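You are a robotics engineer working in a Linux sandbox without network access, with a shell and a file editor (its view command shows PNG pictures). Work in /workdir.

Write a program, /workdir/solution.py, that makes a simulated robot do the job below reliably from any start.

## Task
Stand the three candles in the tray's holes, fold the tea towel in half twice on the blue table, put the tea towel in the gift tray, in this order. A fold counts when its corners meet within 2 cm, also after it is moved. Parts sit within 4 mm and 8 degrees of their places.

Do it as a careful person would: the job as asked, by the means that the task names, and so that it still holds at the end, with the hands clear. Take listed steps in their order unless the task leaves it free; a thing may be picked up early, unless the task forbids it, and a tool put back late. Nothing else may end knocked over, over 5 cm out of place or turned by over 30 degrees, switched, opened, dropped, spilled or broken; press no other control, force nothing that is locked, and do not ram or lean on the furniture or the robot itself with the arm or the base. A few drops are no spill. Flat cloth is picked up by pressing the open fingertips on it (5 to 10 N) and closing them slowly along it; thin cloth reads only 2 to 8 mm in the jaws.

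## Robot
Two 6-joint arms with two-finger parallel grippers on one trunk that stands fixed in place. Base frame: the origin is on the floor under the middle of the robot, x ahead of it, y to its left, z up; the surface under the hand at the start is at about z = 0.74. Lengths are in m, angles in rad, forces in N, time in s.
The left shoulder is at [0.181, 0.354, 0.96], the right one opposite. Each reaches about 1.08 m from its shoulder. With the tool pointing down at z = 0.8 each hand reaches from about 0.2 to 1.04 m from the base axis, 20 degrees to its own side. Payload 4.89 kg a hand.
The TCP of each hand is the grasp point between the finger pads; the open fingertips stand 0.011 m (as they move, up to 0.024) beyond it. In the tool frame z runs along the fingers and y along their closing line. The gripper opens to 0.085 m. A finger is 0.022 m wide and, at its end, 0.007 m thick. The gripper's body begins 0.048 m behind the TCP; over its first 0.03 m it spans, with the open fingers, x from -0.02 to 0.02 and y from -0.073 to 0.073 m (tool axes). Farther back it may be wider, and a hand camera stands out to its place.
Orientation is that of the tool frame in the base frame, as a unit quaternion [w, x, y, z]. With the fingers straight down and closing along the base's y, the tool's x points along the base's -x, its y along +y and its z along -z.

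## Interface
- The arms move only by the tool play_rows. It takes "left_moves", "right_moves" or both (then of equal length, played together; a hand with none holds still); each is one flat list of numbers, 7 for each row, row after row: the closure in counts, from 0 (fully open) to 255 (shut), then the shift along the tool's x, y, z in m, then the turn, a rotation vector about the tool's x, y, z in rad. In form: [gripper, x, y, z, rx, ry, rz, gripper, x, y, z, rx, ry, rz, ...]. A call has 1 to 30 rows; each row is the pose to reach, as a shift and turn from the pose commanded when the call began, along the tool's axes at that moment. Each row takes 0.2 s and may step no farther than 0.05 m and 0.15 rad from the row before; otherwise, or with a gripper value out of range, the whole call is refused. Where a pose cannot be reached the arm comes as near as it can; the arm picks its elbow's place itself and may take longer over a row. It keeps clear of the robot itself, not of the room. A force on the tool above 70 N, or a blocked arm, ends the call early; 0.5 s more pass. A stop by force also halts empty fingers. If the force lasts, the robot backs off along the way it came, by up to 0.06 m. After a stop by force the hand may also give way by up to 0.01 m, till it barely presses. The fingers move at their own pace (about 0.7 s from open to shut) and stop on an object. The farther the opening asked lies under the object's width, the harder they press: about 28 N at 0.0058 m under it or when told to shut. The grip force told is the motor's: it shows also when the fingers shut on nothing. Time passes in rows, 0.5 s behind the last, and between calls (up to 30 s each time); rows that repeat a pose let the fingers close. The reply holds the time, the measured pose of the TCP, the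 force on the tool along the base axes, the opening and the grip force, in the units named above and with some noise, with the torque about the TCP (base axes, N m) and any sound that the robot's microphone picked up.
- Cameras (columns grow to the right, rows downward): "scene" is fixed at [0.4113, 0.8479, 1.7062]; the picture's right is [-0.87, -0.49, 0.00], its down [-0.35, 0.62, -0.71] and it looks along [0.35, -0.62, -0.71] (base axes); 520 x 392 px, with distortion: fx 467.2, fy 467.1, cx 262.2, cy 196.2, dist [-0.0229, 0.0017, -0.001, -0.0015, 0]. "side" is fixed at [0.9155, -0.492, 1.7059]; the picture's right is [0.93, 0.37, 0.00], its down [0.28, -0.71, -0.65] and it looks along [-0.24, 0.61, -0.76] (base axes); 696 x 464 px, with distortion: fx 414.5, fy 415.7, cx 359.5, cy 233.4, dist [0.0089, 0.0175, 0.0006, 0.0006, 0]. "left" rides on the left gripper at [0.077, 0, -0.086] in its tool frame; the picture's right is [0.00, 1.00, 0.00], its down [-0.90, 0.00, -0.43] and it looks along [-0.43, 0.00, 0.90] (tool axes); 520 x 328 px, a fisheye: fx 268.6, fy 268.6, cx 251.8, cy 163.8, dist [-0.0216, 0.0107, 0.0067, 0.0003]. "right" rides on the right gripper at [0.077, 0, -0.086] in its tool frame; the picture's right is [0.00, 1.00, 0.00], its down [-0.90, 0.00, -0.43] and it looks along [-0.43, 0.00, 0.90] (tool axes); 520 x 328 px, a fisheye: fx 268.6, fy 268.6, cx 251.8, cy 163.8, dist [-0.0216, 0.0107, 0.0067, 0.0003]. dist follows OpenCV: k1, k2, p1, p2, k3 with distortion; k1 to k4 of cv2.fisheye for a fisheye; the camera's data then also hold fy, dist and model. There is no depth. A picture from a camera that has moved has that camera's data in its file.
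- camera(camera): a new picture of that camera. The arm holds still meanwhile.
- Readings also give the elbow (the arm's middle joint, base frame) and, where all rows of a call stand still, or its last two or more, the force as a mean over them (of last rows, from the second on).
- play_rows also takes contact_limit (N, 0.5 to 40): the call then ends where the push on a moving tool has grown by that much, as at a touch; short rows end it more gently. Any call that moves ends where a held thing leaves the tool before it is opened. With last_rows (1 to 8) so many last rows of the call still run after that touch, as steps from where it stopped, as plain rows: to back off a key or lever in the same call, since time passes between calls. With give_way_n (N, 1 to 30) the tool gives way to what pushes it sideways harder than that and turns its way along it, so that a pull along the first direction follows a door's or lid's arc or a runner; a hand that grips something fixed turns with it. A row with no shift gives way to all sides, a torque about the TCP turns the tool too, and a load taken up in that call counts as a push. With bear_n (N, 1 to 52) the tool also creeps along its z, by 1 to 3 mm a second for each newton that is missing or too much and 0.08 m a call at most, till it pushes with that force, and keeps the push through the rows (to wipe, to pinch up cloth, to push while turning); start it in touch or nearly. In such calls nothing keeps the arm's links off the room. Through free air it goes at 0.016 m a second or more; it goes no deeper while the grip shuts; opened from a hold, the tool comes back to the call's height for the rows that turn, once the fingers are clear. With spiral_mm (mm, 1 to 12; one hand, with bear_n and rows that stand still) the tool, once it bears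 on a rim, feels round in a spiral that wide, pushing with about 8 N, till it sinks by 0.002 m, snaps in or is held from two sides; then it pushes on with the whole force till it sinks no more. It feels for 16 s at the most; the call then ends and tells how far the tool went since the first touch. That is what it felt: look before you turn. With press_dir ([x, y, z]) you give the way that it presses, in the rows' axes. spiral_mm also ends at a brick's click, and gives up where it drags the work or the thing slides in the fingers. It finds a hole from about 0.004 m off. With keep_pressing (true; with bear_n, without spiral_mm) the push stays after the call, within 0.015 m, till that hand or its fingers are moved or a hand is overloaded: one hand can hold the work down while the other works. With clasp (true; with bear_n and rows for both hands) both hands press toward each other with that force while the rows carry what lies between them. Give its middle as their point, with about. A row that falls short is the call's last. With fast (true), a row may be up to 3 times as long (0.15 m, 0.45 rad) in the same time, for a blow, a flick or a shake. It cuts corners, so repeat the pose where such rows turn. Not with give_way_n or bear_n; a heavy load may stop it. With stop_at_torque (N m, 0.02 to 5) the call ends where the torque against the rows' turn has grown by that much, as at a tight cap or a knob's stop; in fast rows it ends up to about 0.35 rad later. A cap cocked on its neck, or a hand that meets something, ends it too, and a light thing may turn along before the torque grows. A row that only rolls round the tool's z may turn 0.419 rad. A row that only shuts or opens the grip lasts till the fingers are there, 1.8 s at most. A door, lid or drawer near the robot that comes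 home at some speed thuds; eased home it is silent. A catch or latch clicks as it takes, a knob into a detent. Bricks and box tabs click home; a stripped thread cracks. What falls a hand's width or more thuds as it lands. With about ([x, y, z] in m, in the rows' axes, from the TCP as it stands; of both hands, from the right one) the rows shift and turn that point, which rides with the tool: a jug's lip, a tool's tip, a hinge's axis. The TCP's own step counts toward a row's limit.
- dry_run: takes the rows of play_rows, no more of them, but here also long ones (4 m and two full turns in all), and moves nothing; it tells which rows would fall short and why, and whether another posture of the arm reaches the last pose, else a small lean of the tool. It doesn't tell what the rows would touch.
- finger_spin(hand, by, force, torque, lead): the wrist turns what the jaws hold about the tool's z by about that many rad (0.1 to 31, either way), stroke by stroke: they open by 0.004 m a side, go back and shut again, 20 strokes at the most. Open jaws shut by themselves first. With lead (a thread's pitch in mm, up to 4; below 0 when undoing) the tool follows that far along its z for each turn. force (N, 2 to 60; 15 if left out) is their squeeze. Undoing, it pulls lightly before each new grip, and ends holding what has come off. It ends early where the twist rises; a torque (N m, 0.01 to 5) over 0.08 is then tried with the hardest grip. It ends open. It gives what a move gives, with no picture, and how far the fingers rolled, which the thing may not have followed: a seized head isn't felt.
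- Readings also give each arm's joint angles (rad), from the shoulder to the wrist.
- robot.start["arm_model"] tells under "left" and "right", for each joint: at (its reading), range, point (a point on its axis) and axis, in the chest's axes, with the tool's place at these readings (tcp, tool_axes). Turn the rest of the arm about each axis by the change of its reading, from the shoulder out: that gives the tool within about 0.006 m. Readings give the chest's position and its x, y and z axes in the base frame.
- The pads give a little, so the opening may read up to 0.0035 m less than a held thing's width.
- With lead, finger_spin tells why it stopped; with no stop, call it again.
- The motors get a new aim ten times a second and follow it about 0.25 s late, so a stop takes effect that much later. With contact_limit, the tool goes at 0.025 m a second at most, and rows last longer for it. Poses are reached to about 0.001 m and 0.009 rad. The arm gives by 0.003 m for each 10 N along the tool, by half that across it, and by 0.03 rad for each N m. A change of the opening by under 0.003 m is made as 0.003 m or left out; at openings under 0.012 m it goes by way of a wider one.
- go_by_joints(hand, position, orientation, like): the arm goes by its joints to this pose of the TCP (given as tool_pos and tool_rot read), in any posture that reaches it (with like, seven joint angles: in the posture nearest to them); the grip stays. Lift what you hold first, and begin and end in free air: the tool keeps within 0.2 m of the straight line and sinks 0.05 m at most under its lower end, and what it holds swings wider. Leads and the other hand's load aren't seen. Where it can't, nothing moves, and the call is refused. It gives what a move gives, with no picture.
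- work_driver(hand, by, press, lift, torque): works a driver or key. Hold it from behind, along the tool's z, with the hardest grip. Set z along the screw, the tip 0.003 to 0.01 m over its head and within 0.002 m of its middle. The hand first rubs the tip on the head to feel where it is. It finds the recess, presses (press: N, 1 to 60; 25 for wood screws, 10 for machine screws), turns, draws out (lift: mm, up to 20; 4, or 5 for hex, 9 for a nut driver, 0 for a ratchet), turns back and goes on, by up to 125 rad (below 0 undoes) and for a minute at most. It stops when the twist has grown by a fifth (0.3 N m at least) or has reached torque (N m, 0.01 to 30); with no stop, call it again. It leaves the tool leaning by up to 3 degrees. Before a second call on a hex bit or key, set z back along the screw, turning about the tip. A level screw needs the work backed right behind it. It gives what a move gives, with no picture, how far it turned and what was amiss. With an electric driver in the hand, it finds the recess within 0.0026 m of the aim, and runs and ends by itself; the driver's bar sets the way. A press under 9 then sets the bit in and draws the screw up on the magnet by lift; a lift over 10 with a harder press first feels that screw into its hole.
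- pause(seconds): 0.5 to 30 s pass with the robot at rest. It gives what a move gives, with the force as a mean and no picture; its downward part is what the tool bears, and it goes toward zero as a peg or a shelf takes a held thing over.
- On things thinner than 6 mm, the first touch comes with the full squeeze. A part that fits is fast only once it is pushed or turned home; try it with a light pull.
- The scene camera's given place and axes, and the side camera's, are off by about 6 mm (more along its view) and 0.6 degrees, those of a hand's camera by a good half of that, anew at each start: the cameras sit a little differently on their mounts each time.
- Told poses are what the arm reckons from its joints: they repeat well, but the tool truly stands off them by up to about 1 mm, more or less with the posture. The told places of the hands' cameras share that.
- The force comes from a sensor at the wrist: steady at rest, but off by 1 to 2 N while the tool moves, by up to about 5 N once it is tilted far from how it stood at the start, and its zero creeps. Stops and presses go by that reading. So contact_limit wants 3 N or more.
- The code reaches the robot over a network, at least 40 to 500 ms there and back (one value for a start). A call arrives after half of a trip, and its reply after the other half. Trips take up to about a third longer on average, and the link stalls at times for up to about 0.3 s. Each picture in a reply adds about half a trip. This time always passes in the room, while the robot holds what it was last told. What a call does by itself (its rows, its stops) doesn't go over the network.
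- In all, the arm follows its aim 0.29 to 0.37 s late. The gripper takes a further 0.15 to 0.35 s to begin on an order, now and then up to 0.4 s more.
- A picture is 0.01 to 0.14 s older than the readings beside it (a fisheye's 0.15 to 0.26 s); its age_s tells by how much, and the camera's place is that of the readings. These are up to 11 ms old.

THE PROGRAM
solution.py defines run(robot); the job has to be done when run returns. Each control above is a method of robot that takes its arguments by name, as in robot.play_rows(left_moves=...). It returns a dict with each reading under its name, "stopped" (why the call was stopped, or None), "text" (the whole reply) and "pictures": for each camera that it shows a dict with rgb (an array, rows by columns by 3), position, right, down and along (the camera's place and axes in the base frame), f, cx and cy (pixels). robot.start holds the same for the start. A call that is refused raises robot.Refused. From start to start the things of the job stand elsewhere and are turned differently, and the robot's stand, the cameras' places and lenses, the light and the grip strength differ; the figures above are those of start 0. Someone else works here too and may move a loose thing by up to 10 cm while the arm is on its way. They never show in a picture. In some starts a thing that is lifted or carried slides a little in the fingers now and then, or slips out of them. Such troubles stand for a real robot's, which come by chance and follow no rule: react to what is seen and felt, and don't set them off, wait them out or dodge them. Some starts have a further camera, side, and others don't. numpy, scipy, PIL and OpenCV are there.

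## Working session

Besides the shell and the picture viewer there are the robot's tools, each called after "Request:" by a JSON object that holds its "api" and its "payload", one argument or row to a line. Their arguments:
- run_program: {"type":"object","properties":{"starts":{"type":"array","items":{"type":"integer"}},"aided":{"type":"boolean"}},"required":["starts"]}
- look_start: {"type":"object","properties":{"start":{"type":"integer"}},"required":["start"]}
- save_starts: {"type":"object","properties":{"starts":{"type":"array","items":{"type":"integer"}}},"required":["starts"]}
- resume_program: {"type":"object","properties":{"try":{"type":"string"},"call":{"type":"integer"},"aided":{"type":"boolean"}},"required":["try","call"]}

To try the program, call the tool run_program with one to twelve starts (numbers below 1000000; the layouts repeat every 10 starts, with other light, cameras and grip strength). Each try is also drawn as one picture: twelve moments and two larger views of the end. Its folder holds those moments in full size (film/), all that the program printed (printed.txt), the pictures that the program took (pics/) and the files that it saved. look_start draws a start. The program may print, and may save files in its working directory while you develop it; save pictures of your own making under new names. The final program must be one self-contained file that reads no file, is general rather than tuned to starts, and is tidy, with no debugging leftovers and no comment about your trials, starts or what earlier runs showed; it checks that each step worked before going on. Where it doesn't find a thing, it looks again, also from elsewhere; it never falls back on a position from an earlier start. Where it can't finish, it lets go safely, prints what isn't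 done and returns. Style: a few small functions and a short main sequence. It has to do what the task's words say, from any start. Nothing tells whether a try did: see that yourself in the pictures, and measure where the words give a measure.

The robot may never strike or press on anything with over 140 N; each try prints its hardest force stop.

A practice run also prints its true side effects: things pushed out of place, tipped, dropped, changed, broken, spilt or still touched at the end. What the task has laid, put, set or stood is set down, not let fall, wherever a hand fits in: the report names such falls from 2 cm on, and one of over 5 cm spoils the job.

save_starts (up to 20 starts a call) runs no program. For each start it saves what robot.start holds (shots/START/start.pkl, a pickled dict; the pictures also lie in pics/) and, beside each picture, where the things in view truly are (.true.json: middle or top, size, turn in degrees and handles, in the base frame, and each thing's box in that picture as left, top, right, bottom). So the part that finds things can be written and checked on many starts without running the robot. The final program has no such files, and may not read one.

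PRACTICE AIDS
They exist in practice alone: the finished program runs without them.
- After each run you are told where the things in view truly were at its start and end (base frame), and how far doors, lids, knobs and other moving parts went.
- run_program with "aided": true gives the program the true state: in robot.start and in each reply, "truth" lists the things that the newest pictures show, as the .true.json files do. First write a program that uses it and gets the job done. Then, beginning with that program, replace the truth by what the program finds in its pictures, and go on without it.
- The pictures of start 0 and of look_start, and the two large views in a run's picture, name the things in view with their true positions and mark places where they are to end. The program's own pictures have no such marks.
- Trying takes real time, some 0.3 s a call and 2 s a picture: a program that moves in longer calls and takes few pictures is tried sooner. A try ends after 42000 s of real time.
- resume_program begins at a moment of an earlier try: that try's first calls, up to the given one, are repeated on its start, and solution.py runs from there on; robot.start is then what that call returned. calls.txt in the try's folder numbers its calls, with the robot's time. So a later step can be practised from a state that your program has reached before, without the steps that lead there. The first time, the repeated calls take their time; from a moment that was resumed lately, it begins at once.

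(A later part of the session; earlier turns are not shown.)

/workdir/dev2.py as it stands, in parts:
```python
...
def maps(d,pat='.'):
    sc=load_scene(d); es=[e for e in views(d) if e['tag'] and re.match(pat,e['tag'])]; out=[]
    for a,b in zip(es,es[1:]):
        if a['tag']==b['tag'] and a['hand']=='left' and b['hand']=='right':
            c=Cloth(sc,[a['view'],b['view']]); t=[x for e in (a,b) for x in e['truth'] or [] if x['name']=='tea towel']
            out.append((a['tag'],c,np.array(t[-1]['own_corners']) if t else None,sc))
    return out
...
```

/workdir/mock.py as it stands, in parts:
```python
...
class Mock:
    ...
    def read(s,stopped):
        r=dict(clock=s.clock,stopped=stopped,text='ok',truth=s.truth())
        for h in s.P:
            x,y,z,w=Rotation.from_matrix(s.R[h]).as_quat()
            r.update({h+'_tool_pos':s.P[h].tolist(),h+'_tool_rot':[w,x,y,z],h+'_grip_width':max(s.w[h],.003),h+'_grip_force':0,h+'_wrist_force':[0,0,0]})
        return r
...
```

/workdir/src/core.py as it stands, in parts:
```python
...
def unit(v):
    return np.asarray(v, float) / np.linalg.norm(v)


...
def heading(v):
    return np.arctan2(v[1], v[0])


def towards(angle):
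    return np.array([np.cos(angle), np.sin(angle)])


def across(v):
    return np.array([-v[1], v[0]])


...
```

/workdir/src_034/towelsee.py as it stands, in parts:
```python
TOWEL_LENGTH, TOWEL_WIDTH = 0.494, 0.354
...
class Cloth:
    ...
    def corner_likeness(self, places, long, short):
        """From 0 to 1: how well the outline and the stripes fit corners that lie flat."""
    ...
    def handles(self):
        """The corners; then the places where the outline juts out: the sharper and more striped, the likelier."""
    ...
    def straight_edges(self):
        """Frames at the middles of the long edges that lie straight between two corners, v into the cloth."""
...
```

```bash
cd /workdir; cat src/candles.py; cat mock5.py; cat dev2.py; cat t46.py; cat t10.py
```

```text
CANDLE_GRIP = CANDLE_HEIGHT - 0.012  # the grasp point above the candle's foot
CLEAR_Z = TABLE_Z + 0.14  # empty fingers pass over everything at this height
FAR_AWAY = (9, 9)
VIEWPOINTS = [(0, 0), (0.12, 0.08), (-0.12, -0.08), (0.08, -0.1)]  # shifts of a survey: to the left, and outwards


class Scene:
    """What is known of the table and the things on it."""

    def __init__(self, table, tray):
        self.table, self.tray = table, tray
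        self.candles, self.seated, self.neighbours, self.clutter = [], [], [], np.zeros((0, 2))
        self.fixtures = None

    def room(self, points, ignoring):
        """How far these points are from the things on the table, but for the one at `ignoring`."""
        others = self.clutter[(np.linalg.norm(self.clutter - ignoring, axis=1) > 0.075)
                              & ~in_tray(self.tray, self.clutter, 0.04)]
        rims = [candle + circle(CANDLE_RADIUS) for candle in self.neighbours]
        return spatial.KDTree(np.vstack([others, *rims, *self.seated, FAR_AWAY])).query(points)[0]


def reach_pose(hand, xy, z, most=0.95, turn=0.0):
    """The pose at this point with the least tilt that the arm reaches; None if there is none."""
    for lean in np.arange(0, most + 0.01, 0.05):
        pose = pose_at((*xy, z), bearing(hand, xy) + turn, lean)
        if spare_reach(hand, pose) > (0.012 if lean < 0.62 else 0.003):
            return pose
    return None


def nearer_hand(xy):
    return min(HANDS, key=lambda hand: distance_to(hand, xy))


def raised(pose, z):
    return np.array([*pose[:2], z, *pose[3:]])


def route(arms, hand, goal):
    """The way of an empty hand to a pose: up first, and down last."""
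    here = arms.aim[hand]
    return [within_reach(hand, raised(pose, CLEAR_Z)) for pose in (here, goal) if pose[2] < CLEAR_Z - 0.01] + [goal]


def least_gap(poses, stages):
    """How near the arms come when the hands go from these poses through these stages."""
    gaps = []
    for stage in stages:
        ends = {**poses, **stage}
        gaps.append(arm_gap({hand: np.linspace(poses[hand], ends[hand], 12) for hand in HANDS}).min())
        poses = ends
    return min(gaps)


def go(arms, goals, opening=JAW_SPAN):
    """Takes the empty hands to their poses, or to rest; one after the other where they might meet."""
    poses = {**arms.rest, **goals}
    turns = [[{hand: poses[hand]} for hand in order] for order in itertools.permutations(HANDS)]
    plans = [[poses], *turns, *([{hand: arms.rest[hand] for hand in last}, first, last] for first, last in turns)]
    for stage in max(plans, key=lambda plan: min(least_gap(arms.aim, plan), 0.25)):
        for _ in range(3):
            arms.move({hand: route(arms, hand, pose) for hand, pose in stage.items()}, jaws=dict.fromkeys(goals, opening))
            if all(np.linalg.norm(arms.pose(hand)[:3] - pose[:3]) < 0.025 for hand, pose in stage.items()):
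                break
        else:
            arms.log("STUCK")  # dev
            raise Stuck


def look_at(arms, targets, distance, yaw=None, slant=0.3, offset=0.3):
    """A view of each hand's target from this near, or from as near as the arm gets."""
    def nearest_pose(hand):
        poses = (view_pose(hand, targets[hand], distance + more, yaw, slant, offset) for more in (0, 0.1, 0.2, 0.4))
        return next((pose for pose in poses if pose is not None), arms.rest[hand])

    go(arms, {hand: nearest_pose(hand) for hand in targets})
    return [arms.look(hand) for hand in targets]


def survey(arms, middle, yaw, attempt=0, distance=0.6):
    """One view of each half of the table; from other places with each attempt."""
    left, out = VIEWPOINTS[attempt % len(VIEWPOINTS)]
    frame = Frame(middle, towards(yaw))
    targets = {hand: at_height(frame.at(left + 0.27 * SIDE[hand], out), TABLE_Z) for hand in HANDS}
    return look_at(arms, targets, distance, yaw, 0.3, 0.2)


def note_things(scene, views):
    """Updates the standing candles and the covered places of the table from these views."""
    scene.candles = []
    for view in views:
        for candle in find_candles(view, scene.table, scene.tray):
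            if (np.linalg.norm(candle - view.position[:2]) < 0.65 and any(reach_pose(hand, candle, CLEAR_Z) is not None for hand in HANDS)
                    and all(np.linalg.norm(candle - known) > 0.035 for known in scene.candles)):
                scene.candles.append(candle)
    grid = table_grid(scene.table, 0.005, 0.015)
    blue = np.max([view.sample(view.blue(), at_height(grid, TABLE_Z)) for view in views], axis=0)
    scene.clutter = grid[opened(blue < 0.4, 2)]


def find_scene(arms):
    """Finds the table, the tray and the candles; None if they aren't to be seen."""
    start = [View(picture) for picture in arms.robot.start["pictures"].values()]
    middle = np.median(table_points(start), axis=0)
    for attempt in range(len(VIEWPOINTS)):
        views = survey(arms, middle - 0.12 * unit(middle), heading(middle), attempt)
        table = find_table(views)
        trays = [tray for view in views if table and (tray := find_tray(view, table))]
        if trays:
            arms.rest = {hand: rest_pose(hand, bearing(hand, table.at(SIDE[hand] * table.length / 2, 0))) for hand in HANDS}
            scene = Scene(table, trays[-1])
            note_things(scene, views)
            back = scene.clutter[table.uv(scene.clutter)[:, 1] > table.depth - 0.15]
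            scene.fixtures = spatial.KDTree(np.vstack([back, FAR_AWAY]))
            pickle.dump(dict(table=vars(scene.table), tray=vars(scene.tray), back=back), open("scene.pkl", "wb"))  # dev
            return scene
    return None


def free_spot(scene, candle, hands, reach, room, edge=0.08):
    """A place for this candle on the table, with room round it and within reach of these hands."""
    grid = table_grid(scene.table, 0.01, edge).reshape(-1, 2)
    grid = grid[~in_tray(scene.tray, grid, room)]
    far = np.max([distance_to(hand, grid) for hand in hands], axis=0)
    cost = (8 * np.maximum(far - reach, 0) + 10 * (far > reach + 0.115) + 0.5 * np.linalg.norm(grid - candle, axis=1)
            - 25 * np.minimum(scene.room(grid, candle), room))
    return grid[cost.argmin()]


def carry_way(scene, hand, start, end):
    """The way of a candle's foot from start to end: round what lies between or, failing that, over it."""
    ways = []
    for detour in np.arange(-0.24, 0.25, 0.03):
        share = np.linspace(0, 1, int((np.linalg.norm(end - start) + 2 * abs(detour)) / 0.035) + 2)[:, None]
        way = start + share * (end - start) + detour * np.sin(np.pi * share) * across(unit(end - start))
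        height = np.where(in_tray(scene.tray, way, 0.065), TRAY_RIM + 0.022, TABLE_Z + 0.022)
        height[1:-1][scene.room(way[1:-1], start) < 0.05] = TABLE_Z + 0.11
        height = np.maximum(height, ndimage.maximum_filter1d(height, 3) - 0.02)
        depth, far = scene.table.uv(way)[:, 1], distance_to(hand, way)
        astray = depth.min() < min(0.06, depth[0], depth[-1]) or far.max() > max(0.88, far[0], far[-1])
        ways.append((np.sum(height - TABLE_Z) + 9 * astray * abs(detour) / 0.03, np.column_stack([way, height])))
    return min(ways, key=lambda entry: entry[0])[1]


def holds_candle(arms, hand):
    return 0.036 < arms.width(hand) < 0.05


def sight_candle(arms, scene, hand, spot):
    """Looks closely for a standing candle near this spot and returns its exact place, or None."""
    for _ in range(3):
        view, = look_at(arms, {hand: at_height(spot, TABLE_Z + CANDLE_HEIGHT)}, 0.23)
        seen = [candle for candle in find_candles(view, scene.table, scene.tray) if np.linalg.norm(candle - spot) < 0.15]
        nearest, *scene.neighbours = sorted(seen, key=lambda candle: np.linalg.norm(candle - spot)) or [None]
        if nearest is None or np.linalg.norm(nearest - spot) < 0.03:
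            return nearest
        spot = nearest
    return None


def grip_turn(scene, hand, spot):
    """How far the hand is to turn from the arm's direction so that its fingers pass the candles nearby."""
    def room(turn):
        fingers = spot + np.outer([-0.04, 0.04], across(towards(bearing(hand, spot) + turn)))
        return spatial.distance.cdist(fingers, [*scene.neighbours, FAR_AWAY]).min()

    turns = [turn for turn in (0, 0.4, -0.4, 0.8, -0.8, 1.2, -1.2) if reach_pose(hand, spot, CLEAR_Z, turn=turn) is not None]
    return max(turns, key=lambda turn: min(room(turn), 0.044), default=0)


def grasp_candle(arms, hand, pose, opening=0.068):
    go(arms, {hand: raised(pose, pose[2] + 0.04)}, opening)
    if not arms.move({hand: [pose]}, contact_limit=5):
        arms.grip({hand: 0.03})
    arms.log(f"grasp {pose}", hand)  # dev
    return holds_candle(arms, hand)


def carry_candle(arms, scene, hand, start, end, floor):
    """Takes the candle at start and brings it over end. Returns whether the hand still holds it."""
    turn = grip_turn(scene, hand, start)
    poses = [reach_pose(hand, xy, z, turn=by) for xy, by in ((start, turn), (end, 0)) for z in (TABLE_Z + CANDLE_GRIP, CLEAR_Z)]
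    if any(pose is None for pose in poses):
        return False
    tilt = max(pose[4] for pose in poses)
    feet = [(*start, TABLE_Z), *carry_way(scene, hand, start, end), (*end, floor + 0.035)]
    turns = np.interp(range(len(feet)), [2, len(feet) - 0.99], [turn, 0])
    way = [pose_at((x, y, z + CANDLE_GRIP), bearing(hand, (x, y)) + by, tilt) for (x, y, z), by in zip(feet, turns)]
    if grasp_candle(arms, hand, way[0]):
        arms.move({hand: way[1:]})
    arms.log(f"carried to {end} top {max(f[2] for f in feet):.3f}", hand)  # dev
    return holds_candle(arms, hand)


def let_go(arms, hand):
    arms.grip({hand: max(0.056, arms.jaws[hand])})
    arms.move({hand: [raised(arms.aim[hand], max(CLEAR_Z, arms.aim[hand][2]))]})


def lower(arms, hand, z, force=6):
    """Lowers the hand towards this height till what it holds touches."""
    arms.move({hand: [raised(arms.aim[hand], z - 0.004)]}, contact_limit=force)
    arms.log("lowered " + arms.text()[:40], hand)  # dev


def seat_candle(arms, hand):
    """Lowers the held candle into the hole under it, feeling for the hole if it meets the rim. Returns whether it is in."""
    def seated():
        return (arms.pose(hand)[2] < TRAY_FLOOR + CANDLE_GRIP + 0.005
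                or held_lid_height(arms.look(hand), arms.pose(hand)) < TRAY_FLOOR + CANDLE_HEIGHT + 0.006)

    for force in (6, 12):
        lower(arms, hand, TRAY_FLOOR + CANDLE_GRIP, force)
        if seated():
            return True
    down = axes(arms.aim[hand]).T @ [0, 0, -1]
    arms.play({hand: [(arms.aim[hand], arms.jaws[hand])] * 2}, bear_n=8, spiral_mm=5, press_dir=list(map(float, down)))
    arms.log("spiral " + arms.text(), hand)  # dev
    return seated()


def put_back(arms, hand, spot):
    """Stands the held candle on the table again."""
    back = pose_at((*spot, TABLE_Z + CANDLE_GRIP + 0.035), bearing(hand, spot), arms.aim[hand][4])
    arms.move({hand: [within_reach(hand, raised(pose, CLEAR_Z + 0.04)) for pose in (arms.aim[hand], back)] + [back]})
    arms.log("PUT BACK")  # dev
    lower(arms, hand, TABLE_Z + CANDLE_GRIP)


def sight_holes(arms, scene):
    """Looks closely at the insert; returns the places of its empty holes, or None if it isn't seen."""
    for distance in (0.26, 0.26, 0.45, 0.26):
        view, = look_at(arms, {"right": at_height(scene.tray.origin, INSERT_TOP)}, distance, scene.tray.yaw, 0.2, 0.25)
        expected, tray = scene.tray.origin, find_tray(view, scene.table)
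        scene.tray = tray or scene.tray
        if tray and distance < 0.3 and np.linalg.norm(tray.origin - expected) < 0.04:
            shade = np.log(view.rgb[..., 0] + 10)
            fits = [fit_disc(view, shade, tray.at(k * HOLE_PITCH, 0.003), HOLE_RADIUS, INSERT_TOP) for k in (-1, 0, 1)]
            scene.seated = [tray.at(k * HOLE_PITCH, 0) for k, (_, clarity) in zip((-1, 0, 1), fits) if clarity <= 0.35]
            arms.log(f"holes {fits}")  # dev
            return [hole for hole, clarity in fits if clarity > 0.35]
    return None


def relay_candle(arms, scene, spot):
    """The left hand brings a candle to where the right one reaches it; returns that place, or None."""
    spot = sight_candle(arms, scene, "left", spot)
    if spot is None:
        return None
    relay = free_spot(scene, spot, HANDS, 0.9, 0.07)
    scene.clutter = scene.clutter[np.linalg.norm(scene.clutter - spot, axis=1) > 0.05]
    held = carry_candle(arms, scene, "left", spot, relay, TABLE_Z)
    if held:
        lower(arms, "left", TABLE_Z + CANDLE_GRIP)
    let_go(arms, "left")
    return relay if held else None


def fetch_candle(arms, scene, spot, hole):
    """Stands the candle near this spot in the hole. Returns whether all went as meant."""
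    if reach_pose("right", spot, CLEAR_Z, most=0.5) is None:
        spot = relay_candle(arms, scene, spot)
    if spot is None or (spot := sight_candle(arms, scene, "right", spot)) is None:
        return False
    held = carry_candle(arms, scene, "right", spot, hole, INSERT_TOP)
    scene.clutter = scene.clutter[np.linalg.norm(scene.clutter - spot, axis=1) > 0.05]
    seated = held and tray_in_place(arms.look("right"), scene.tray) and seat_candle(arms, "right")
    if not seated and holds_candle(arms, "right"):
        put_back(arms, "right", spot)
    let_go(arms, "right")
    return seated


def lying_grip(middle, foot, floor):
    """The grip across a lying candle that leans most towards its foot: that lean, the hand and the pose."""
    place = (*(middle - 0.015 * foot), floor + CANDLE_RADIUS + 0.01)
    for sign in (1, -1):
        for lean in np.arange(0.5, -0.61, -0.05):
            for hand in reversed(HANDS):
                pose = pose_at(place, near_bearing(hand, place, heading(sign * foot)), sign * lean)
                if min(spare_reach(hand, pose), spare_reach(hand, raised(pose, CLEAR_Z))) > 0.012:
                    return min(lean, sign), hand, pose
    return None


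def stand_up_candle(arms, scene, views):
    """Stands a fallen candle up again or, if no hand can lean enough for that, lays it where one can."""
    hints = [hint for view in views if (hint := find_fallen(view, scene.table, scene.tray))]
    if not hints:
        return
    middle = max(hints, key=lambda hint: hint[0])[1]
    floor = TRAY_FLOOR if in_tray(scene.tray, middle) else TABLE_Z
    view, = look_at(arms, {nearer_hand(middle): at_height(middle, floor)}, 0.3, slant=0.05, offset=0.2)
    fallen = find_fallen(view, scene.table, scene.tray)
    arms.log(f"fallen {fallen} {fallen and lying_grip(*fallen[1:], floor)}")  # dev
    if not fallen or fallen[0] < 2.2 or not (grip := lying_grip(*fallen[1:], floor)):
        return
    lean, hand, start = grip
    spot = free_spot(scene, middle, [hand], 0.78, 0.15, edge=0.18)
    yaw = bearing(hand, spot) + np.copysign(np.pi / 2, start[3] - bearing(hand, start))
    end = (pose_at((*spot, TABLE_Z + 0.052), yaw, lean - np.pi / 2) if lean > 0.19
           else pose_at((*spot, TABLE_Z + 0.032), yaw, start[4]))
    if grasp_candle(arms, hand, start, 0.058):
        arms.move({hand: [raised(start, CLEAR_Z), raised(end, CLEAR_Z + 0.02), raised(end, end[2] + 0.025)]})
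        lower(arms, hand, end[2] - 0.01)
    let_go(arms, hand)


def place_candle(arms, scene, holes, attempt):
    """One try at filling the first of these holes; it looks for the candles first if none are known."""
    if not scene.candles or not holes:
        views = survey(arms, scene.table.at(0.03, 0.22), scene.table.yaw, attempt)
        note_things(scene, views)
        arms.log(f"candles {scene.candles}")  # dev
        if not scene.candles or not holes:
            stand_up_candle(arms, scene, views)
            return
    scene.candles.sort(key=lambda candle: -distance_to("right", candle))
    if not fetch_candle(arms, scene, scene.candles.pop(), holes[0]):
        scene.candles = []


def place_candles(arms, scene):
    """Returns whether all three holes have their candles."""
    for attempt in range(16):
        with contextlib.suppress(Stuck):
            holes = sight_holes(arms, scene)
            if holes == []:
                return True
            place_candle(arms, scene, holes, attempt)
    return False
import sys, os, re, time, numpy as np
sys.path.insert(0,'/workdir')
import mock
from mock import D, Mock
def direct(d):
    os.chdir('/workdir'); S={}; exec(open('solution.py').read(),S)
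    M=[(c,tc) for t,c,tc,sc in D['maps'](d,'s0$')]; sc=D['load_scene'](d)
    os.makedirs('/tmp/mock',exist_ok=True); os.chdir('/tmp/mock')
    if os.path.exists('log.txt'): os.remove('log.txt')
    robot=Mock(S,M); arms=S['Arms'](robot)
    arms.rest={h:S['rest_pose'](h,S['bearing'](h,sc.table.at(S['SIDE'][h]*sc.table.length/2,0))) for h in S['HANDS']}
    arms.mount={h:np.zeros(3) for h in S['HANDS']}
    scene=S['Scene'](sc.table,sc.tray); scene.fixtures=sc.fixtures; F=S['Frame']
    real=S['sight_edge']
    def fake(views,guess,w,a):
        real(views,guess,w,a); return guess
    S['sight_edge']=fake; S['mend_table']=lambda *a:None; S['sight_holes']=lambda *a:[]
    real_nip=S['nip']
    S['nip']=lambda arms,b:[0.0015 if len(b.spots)==2 else 0.005 for _ in real_nip(arms,b)]
    t=time.process_time()
    first=S['long_brink'](scene); t1=time.process_time(); second,anchor=S['short_brink'](scene); t2=time.process_time()
    beds=[S['find_bed'](scene,first,0.354,0.494),S['find_bed'](scene,second,0.494,0.177)]; t3=time.process_time()
    T=scene.table
    print(d,'first u %.2f second u %.2f'%(T.uv(first.origin)[0],T.uv(second.origin)[0]),anchor,'beds',[(np.round(T.uv(b.origin),2).tolist(),round(np.degrees(b.yaw-T.yaw))) for b in beds],'cpu %.1f %.1f %.1f'%(t1-t,t2-t1,t3-t2))
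    edge=F(first.at(0.05,0.1),S['towards'](first.yaw+0.3))
    tail=S['fold_lengthwise'](arms,scene,edge,first,anchor); c1=robot.clock
    S['see_strip'](arms,scene,tail)
    tail=S['fold_across'](arms,scene,tail,second,anchor); c2=robot.clock
    S['see_packet'](arms,scene,tail,0.11)
    hold=S['take_packet'](arms,scene,tail,second,anchor); S['lay_in_tray'](arms,hold.on(scene.tray)); S['see_packet'](arms,scene,scene.tray,-0.2)
    print('   bad',robot.bad,'gap',round(float(robot.gap),2),'clock',round(c1),round(c2),round(robot.clock),'cpu',round(time.process_time()-t))
for d in sys.argv[1:]: direct(d)
exec(open("/workdir/dev.py").read()); exec(open("/workdir/src/candles.py").read()); exec(open("/workdir/src/towelsee.py").read())
def load_scene(d):
    p=pickle.load(open(f'runs/{d}/scene.pkl','rb'))
    def fr(v):
        f=Frame(v['origin'],v['deep']); f.__dict__.update(v); return f
    sc=Scene(fr(p['table']),fr(p['tray'])); sc.back=p['back']; sc.fixtures=spatial.KDTree(np.vstack([sc.back,(9,9)])); return sc
def maps(d,pat='.'):
    sc=load_scene(d); es=[e for e in views(d) if e['tag'] and re.match(pat,e['tag'])]; out=[]
    for a,b in zip(es,es[1:]):
        if a['tag']==b['tag'] and a['hand']=='left' and b['hand']=='right':
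            c=Cloth(sc,[a['view'],b['view']]); t=[x for e in (a,b) for x in e['truth'] or [] if x['name']=='tea towel']
            out.append((a['tag'],c,np.array(t[-1]['own_corners']) if t else None,sc))
    return out
def draw(c,tc,sc,txt,u0=170):
    im=np.ascontiguousarray(np.clip(c.rgb,0,255).astype(np.uint8))
    if tc is not None:
        for k,p in enumerate(tc):
            q=np.unravel_index(np.linalg.norm(c.grid-p[:2],axis=-1).argmin(),c.mask.shape); cv2.circle(im,(int(q[1]),int(q[0])),4,[(255,0,0),(0,255,0),(0,0,255),(0,0,0)][k],1)
    return label(im[::-1,:u0:-1][40:],txt)
import sys
exec(open('dev2.py').read())
es=views(sys.argv[1]); pat=sys.argv[2]
ims=[label(np.clip(e['view'].rgb,0,255).astype(np.uint8),f"{e['call']} {e['tag']} {e['hand']}") for e in es if re.match(pat,e['tag'] or '')]
grid(ims,int(sys.argv[3]) if len(sys.argv)>3 else 3)
exec(open('dev2.py').read())
# usage: tagregex cols starts...
ims=[]; cols=int(sys.argv[2])
for d in sys.argv[3:]:
    row=[]
    for t,c,tc,sc in maps(d,sys.argv[1])[:cols]:
        im=np.ascontiguousarray(np.clip(c.rgb,0,255).astype(np.uint8))
        if tc is not None:
            for k,p in enumerate(tc):
                q=np.unravel_index(np.linalg.norm(c.grid-p[:2],axis=-1).argmin(),c.mask.shape); cv2.circle(im,(int(q[1]),int(q[0])),5,[(255,0,0),(0,160,0),(0,0,255),(0,0,0)][k],2)
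        r,q=np.argwhere(c.mask).mean(axis=0).astype(int); im=np.pad(im,((200,200),(200,200),(0,0)))
        im=cv2.resize(im[r+200-115:r+200+105,q+200-165:q+200+165][::-1,::-1],None,fx=0.72,fy=0.72,interpolation=cv2.INTER_AREA)
        row.append(label(im,f"{d[9:]} {t} {c.share:.2f}"))
    ims+=row+[row[0]*0]*(cols-len(row))
grid(ims,cols)
```

```bash
cd /workdir; cp -r src src_035; cat > t51.py <<'EOF'
import sys, glob
exec(open('dev2.py').read())
for d in sorted(x[5:] for x in glob.glob('runs/035_start*') if '.' not in x[5:]):
    try: M=maps(d,'s[0-9]+$')
    except Exception as e: print(d,e); continue
    for t,c,tc,sc in M:
        if tc is None: continue
        D=np.linalg.norm(tc[:,None,:2]-tc[:,:2],axis=-1)
        true=[(i,j,round(1000*D[i,j])) for i,j in ((0,1),(2,3)) if D[i,j]>0.465]
        H=c.handles(); out=[]
        for k in c.corners:
            end=k.place+TOWEL_LENGTH*k.long
            o=min(H,key=lambda h:np.linalg.norm(h.place-end)); s=o.place-k.place
            if np.linalg.norm(o.place-end)<0.09:
                i=np.linalg.norm(tc[:,:2]-k.place,axis=1).argmin(); j=np.linalg.norm(tc[:,:2]-o.place,axis=1).argmin()
                n=across(unit(s))*np.sign(across(s)@k.short)
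                lk=max(c.corner_likeness((o.place+a*unit(s)+b*n)[None],-towards(heading(s)+q)[None],towards(heading(n)+q)[None])[0] for a in (-.004,0,.004) for b in (-.004,0,.004) for q in (-.15,0,.15))
                out.append(f"{i}>{j}{'F' if o.flat else 'b'} len {1000*np.linalg.norm(s):.0f} cos {k.long@unit(s):.3f} lk {lk:.2f} err {1000*np.linalg.norm(tc[j,:2]-o.place):.0f} deep {n@sc.table.deep:.1f}")
        out=[o for o in out if int(o.split()[2])>462]
        if true or out: print(d[9:],t,f"{c.share:.2f}",true,'old',len(c.straight_edges()),' | '.join(out))
EOF
time python3 t51.py 2>&1 | cut -c1-260; cat mock.py | head -60
```

```text
140 s1 0.35 [(0, 1, 466)] old 0 
140 s2 0.57 [] old 0 3>2b len 483 cos 0.994 lk 0.23 err 34 deep 0.8
140 s3 0.51 [(0, 1, 481), (2, 3, 478)] old 0 0>2b len 472 cos 0.989 lk 0.42 err 12 deep 0.8
140 s8 0.84 [(2, 3, 495)] old 1 3>2F len 498 cos 1.000 lk 0.99 err 2 deep 1.0 | 2>3F len 498 cos 0.999 lk 0.99 err 5 deep 1.0 | 1>0b len 463 cos 0.995 lk 0.31 err 40 deep -1.0
141 s2 0.61 [(2, 3, 474)] old 0 2>3b len 473 cos 0.999 lk 0.71 err 4 deep 0.8
141 s3 0.81 [(0, 1, 483)] old 0 0>1b len 481 cos 1.000 lk 0.47 err 12 deep 0.5
141 s4 0.82 [(2, 3, 480)] old 0 0>1b len 505 cos 0.990 lk 0.47 err 83 deep -0.4
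141 s7 0.69 [(0, 1, 475)] old 0 0>1b len 478 cos 0.996 lk 0.74 err 6 deep 0.3 | 3>2b len 495 cos 0.998 lk 0.06 err 56 deep -0.5
141 s8 0.71 [(0, 1, 466), (2, 3, 482)] old 1 0>1b len 513 cos 1.000 lk 0.40 err 56 deep -0.5 | 3>2F len 482 cos 1.000 lk 0.88 err 3 deep 0.5 | 2>3F len 482 cos 1.000 lk 0.86 err 34 deep 0.5
142 s1 0.42 [] old 0 0>2F len 551 cos 0.999 lk 0.16 err 0 deep -1.0
142 s2 0.60 [(2, 3, 480)] old 0 3>2b len 490 cos 0.999 lk 0.38 err 19 deep 0.8
142 s3 0.77 [(2, 3, 480)] old 0 3>2b len 478 cos 0.994 lk 0.10 err 4 deep -1.0
142 s5 0.83 [(0, 1, 487), (2, 3, 479)] old 0 0>1F len 470 cos 1.000 lk 0.71 err 19 deep 1.0 | 3>2b len 471 cos 1.000 lk 0.53 err 54 deep -1.0 | 1>0F len 470 cos 0.999 lk 0.98 err 1 deep 1.0
142 s6 0.87 [(0, 1, 484), (2, 3, 493)] old 2 2>3F len 498 cos 0.995 lk 0.97 err 4 deep 1.0 | 3>2F len 498 cos 0.999 lk 0.98 err 3 deep 1.0 | 0>1F len 484 cos 0.999 lk 0.92 err 43 deep -1.0 | 1>0F len 484 cos 0.999 lk 0.89 err 39 deep -1.0
143 s3 0.88 [(0, 1, 491), (2, 3, 484)] old 2 0>1F len 488 cos 0.999 lk 0.99 err 3 deep 1.0 | 3>2F len 478 cos 0.999 lk 0.87 err 5 deep -1.0 | 1>0F len 488 cos 0.999 lk 0.99 err 5 deep 1.0 | 2>3F len 478 cos 0.997 lk 0.95 err 38 deep -1.0
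143 s4 0.53 [(0, 1, 480), (2, 3, 487)] old 1 3>2b len 481 cos 0.998 lk 0.69 err 4 deep 1.0 | 1>0F len 494 cos 1.000 lk 0.96 err 165 deep -1.0 | 0>1F len 494 cos 1.000 lk 0.96 err 170 deep -1.0
143 s5 0.43 [(2, 3, 476)] old 0 0>2b len 474 cos 0.995 lk 0.16 err 12 deep -1.0
144 s2 0.54 [(0, 1, 493)] old 0 
145 s2 0.55 [] old 0 0>1F len 469 cos 1.000 lk 0.19 err 19 deep 0.9
145 s7 0.58 [(2, 3, 472)] old 0 2>3b len 469 cos 0.997 lk 0.39 err 3 deep 0.8
145 s8 0.81 [(0, 1, 471)] old 0 
146 s2 0.59 [(0, 1, 467)] old 0 1>0b len 466 cos 0.989 lk 0.33 err 4 deep 0.8
146 s3 0.50 [(0, 1, 474)] old 0 1>0b len 474 cos 0.997 lk 0.08 err 5 deep -1.0
146 s9 0.89 [(0, 1, 492)] old 1 1>0F len 486 cos 1.000 lk 0.99 err 1 deep 1.0 | 0>1F len 486 cos 0.999 lk 1.00 err 5 deep 1.0
147 s5 0.84 [(2, 3, 488)] old 1 3>2F len 484 cos 1.000 lk 0.97 err 5 deep 1.0 | 2>3F len 484 cos 0.999 lk 0.97 err 1 deep 1.0
147 s6 0.53 [(0, 1, 489), (2, 3, 480)] old 1 2>3F len 493 cos 0.998 lk 0.82 err 168 deep -1.0 | 1>0b len 484 cos 0.999 lk 0.53 err 5 deep 1.0 | 3>2F len 493 cos 1.000 lk 0.92 err 164 deep -1.0
147 s7 0.49 [(0, 1, 491), (2, 3, 495)] old 2 0>1F len 484 cos 0.996 lk 0.82 err 6 deep 1.0 | 3>2F len 475 cos 1.000 lk 0.86 err 137 deep -1.0 | 2>3F len 475 cos 0.988 lk 0.83 err 131 deep -1.0 | 1>3F len 508 cos 0.989 lk 0.17 err 131 deep 1.0
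147 s8 0.65 [(0, 1, 482), (2, 3, 492)] old 0 0>1b len 481 cos 0.998 lk 0.53 err 4 deep 0.8 | 3>2b len 483 cos 1.000 lk 0.63 err 7 deep -1.0
147 s9 0.84 [(0, 1, 474), (2, 3, 492)] old 1 3>2F len 486 cos 1.000 lk 0.98 err 6 deep 1.0 | 2>3F len 486 cos 1.000 lk 0.94 err 3 deep 1.0 | 1>0b len 467 cos 0.999 lk 0.59 err 40 deep -1.0
148 s2 0.58 [(2, 3, 472)] old 0 3>2b len 476 cos 0.999 lk 0.26 err 6 deep 0.8
148 s3 0.84 [(0, 1, 486), (2, 3, 468)] old 0 0>1b len 478 cos 0.995 lk 0.55 err 9 deep 1.0 | 3>2b len 475 cos 1.000 lk 0.71 err 36 deep -1.0
148 s4 0.84 [(0, 1, 481), (2, 3, 489)] old 1 3>2F len 490 cos 0.999 lk 0.87 err 5 deep 1.0 | 2>3F len 490 cos 0.997 lk 0.96 err 3 deep 1.0 | 0>1b len 483 cos 0.999 lk 0.52 err 46 deep -1.0
148 s5 0.54 [(0, 1, 488), (2, 3, 474)] old 1 0>1b len 485 cos 1.000 lk 0.62 err 3 deep 1.0 | 2>3F len 496 cos 0.999 lk 0.87 err 164 deep -1.0 | 3>2F len 496 cos 0.999 lk 0.93 err 177 deep -1.0
148 s6 0.65 [(0, 1, 489), (2, 3, 494)] old 2 0>1F len 485 cos 1.000 lk 0.97 err 2 deep 1.0 | 2>3F len 490 cos 1.000 lk 0.92 err 115 deep -1.0 | 1>0F len 485 cos 0.993 lk 0.98 err 4 deep 1.0 | 3>2F len 490 cos 0.988 lk 0.93 err 134 deep -1.0
149 s2 0.57 [] old 0 2>3b len 464 cos 0.995 lk 0.13 err 38 deep 0.8
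149 s6 0.47 [(0, 1, 472)] old 0 0>1F len 471 cos 1.000 lk 0.84 err 3 deep 0.9 | 1>0F len 471 cos 1.000 lk 0.93 err 2 deep 0.9
149 s7 0.78 [(0, 1, 479), (2, 3, 496)] old 1 2>3F len 496 cos 0.987 lk 0.96 err 2 deep 1.0 | 3>2F len 496 cos 0.991 lk 0.98 err 2 deep 1.0
149 s8 0.55 [(0, 1, 492), (2, 3, 478)] old 1 0>1b len 492 cos 1.000 lk 0.61 err 1 deep 1.0 | 3>2F len 498 cos 0.996 lk 0.96 err 165 deep -1.0 | 2>3F len 498 cos 0.997 lk 0.83 err 161 deep -1.0
150 s4 0.36 [(0, 1, 465)] old 0 1>0b len 468 cos 1.000 lk 0.58 err 7 deep 1.0
150 s7 0.74 [(0, 1, 487)] old 0 
150 s8 0.86 [(0, 1, 481), (2, 3, 480)] old 0 2>3b len 472 cos 1.000 lk 0.65 err 11 deep 1.0 | 0>1b len 487 cos 0.998 lk 0.71 err 53 deep -1.0
151 s3 0.81 [(0, 1, 494)] old 1 0>1F len 491 cos 0.992 lk 0.93 err 8 deep 0.4 | 1>0F len 491 cos 0.999 lk 0.92 err 5 deep 0.4
"""Kinematic mock: checks rows, reach and code paths. Pictures are rendered from top views."""
import runpy, sys, os, pickle, copy
import numpy as np, cv2
from scipy.spatial.transform import Rotation
D={}; exec(open('/workdir/dev2.py').read(), D)
class Refused(Exception): pass
class Mock:
    Refused=Refused
    def __init__(s, S, stages):
        s.S=S; s.stages=stages; s.stage=0
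        st=pickle.load(open('/workdir/shots/0/start.pkl','rb')); s.lens={k:v for k,v in st['pictures']['left'].items() if k not in('rgb',)}
        s.P={h:np.array(st[h+'_tool_pos'],float) for h in S['HANDS']}; s.R={h:np.diag([-1.,1,-1]) for h in S['HANDS']}; s.w={h:.085 for h in S['HANDS']}
        s.clock=0; s.gap=9; s.start={**st,**s.read(None)}; s.held=False; s.bad=0
    def truth(s):
        return [dict(name='tea towel',own_corners=s.stages[s.stage][1].tolist(),lies_open=.5,top_z=.75,centre=[0,0,0])]
    def read(s,stopped):
        r=dict(clock=s.clock,stopped=stopped,text='ok',truth=s.truth())
        for h in s.P:
            x,y,z,w=Rotation.from_matrix(s.R[h]).as_quat()
            r.update({h+'_tool_pos':s.P[h].tolist(),h+'_tool_rot':[w,x,y,z],h+'_grip_width':max(s.w[h],.003),h+'_grip_force':0,h+'_wrist_force':[0,0,0]})
        return r
    def play_rows(s,left_moves=None,right_moves=None,**o):
        rows={h:np.reshape(m,(-1,7)) for h,m in (('left',left_moves),('right',right_moves)) if m is not None}
        assert len({len(r) for r in rows.values()})==1
        P0,R0=dict(s.P),dict(s.R); stopped=None
        for h,r in rows.items():
            assert 1<=len(r)<=30 and r[:,0].min()>=0 and r[:,0].max()<=255,(len(r),r[:,0])
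            assert np.linalg.norm(np.diff(np.vstack([[0,0,0],r[:,1:4]]),axis=0),axis=1).max()<=0.0501*(3 if o.get('fast') else 1)
            q=Rotation.from_rotvec(np.vstack([[0,0,0],r[:,4:]])); assert (q[:-1].inv()*q[1:]).magnitude().max()<=0.1501*(3 if o.get('fast') else 1),(q[:-1].inv()*q[1:]).magnitude()
        for i in range(len(r)):
            for h,r in rows.items():
                s.P[h]=P0[h]+R0[h]@r[i,1:4]; s.R[h]=R0[h]@Rotation.from_rotvec(r[i,4:]).as_matrix(); s.w[h]=.085*(1-r[i,0]/255)
                yaw,roll,pitch=Rotation.from_matrix(s.R[h]).as_euler('ZXY'); pose=np.r_[s.P[h],yaw,s.S['wrap'](np.pi-pitch),roll]
                if s.S['spare_reach'](h,pose)<-0.003: s.bad+=1; print('REACH',h,np.round(pose,2),round(s.S['spare_reach'](h,pose),3))
                tip=s.P[h][2]+s.R[h][2,2]*(0.0245-1.6*s.w[h]**2)
                if tip<0.741 and o.get('contact_limit'): s.P[h][2]+=0.741-tip; stopped='touch'
                elif tip<0.729: print('DEEP',h,np.round(pose,3))
                if s.w[h]<0.001 and s.P[h][2]>0.9: s.held=True
            s.gap=min(s.gap,s.S['arm_gap'](s.P)); s.clock+=.2
            if len(rows)==2 and o.get('contact_limit') and np.linalg.norm(s.P['left']-s.P['right'])>0.45: stopped='touch'
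            if stopped: break
        if s.held and min(s.w.values())>0.01: s.held=False; s.stage=min(s.stage+1,len(s.stages)-1)
        s.clock+=.8
        return s.read(stopped)
    def pause(s,seconds): return s.read(None)
    def camera(s,camera):
        if camera not in s.P: return dict(truth=s.truth(),pictures={})
        R=s.R[camera]; A=np.array([[0,1,0],[-.9028,0,-.43],[-.43,0,.9028]])@R.T; pos=s.P[camera]+R@[.077,0,-.086]
        L=s.lens; y,x=np.indices((328,520)); x=(x+.5-L['cx'])/L['f']; y=(y+.5-L['cy'])/L['f']; th=np.hypot(x,y)+1e-9
        ray=np.stack([np.sin(th)*x/th,np.sin(th)*y/th,np.cos(th)],-1)@A; t=(0.743-pos[2])/np.minimum(ray[...,2],-1e-3); xy=pos[:2]+t[...,None]*ray[...,:2]
        c=s.stages[s.stage][0]; uv=(c.table.uv(xy)-c.table.uv(c.grid[0,0]))/c.STEP
        rgb=cv2.remap(c.rgb,np.float32(uv),None,cv2.INTER_LINEAR,borderValue=(90,90,90)).astype(np.uint8)
        return dict(truth=s.truth(),pictures={camera:{**L,'dist':[0,0,0,0],'fy':L['f'],'rgb':rgb,'position':pos,'right':A[0],'down':A[1],'along':A[2]}})
def mock_run(d,tags,seed=0):
    os.chdir('/workdir'); S={}; exec(open('solution.py').read(),S)
    M={t:(c,tc) for t,c,tc,sc in D['maps'](d)}; sc=D['load_scene'](d)
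    os.makedirs('/tmp/mock',exist_ok=True); os.chdir('/tmp/mock')
    for f in os.listdir('.'): os.remove(f)
    robot=Mock(S,[M[t] for t in tags]); robot.start['pictures']['scene']['position']=[0.4+seed*1e-4+1e-6,0,0]
    def find_scene(arms):
real	0m24.111s
user	0m23.526s
sys	0m1.400s
```

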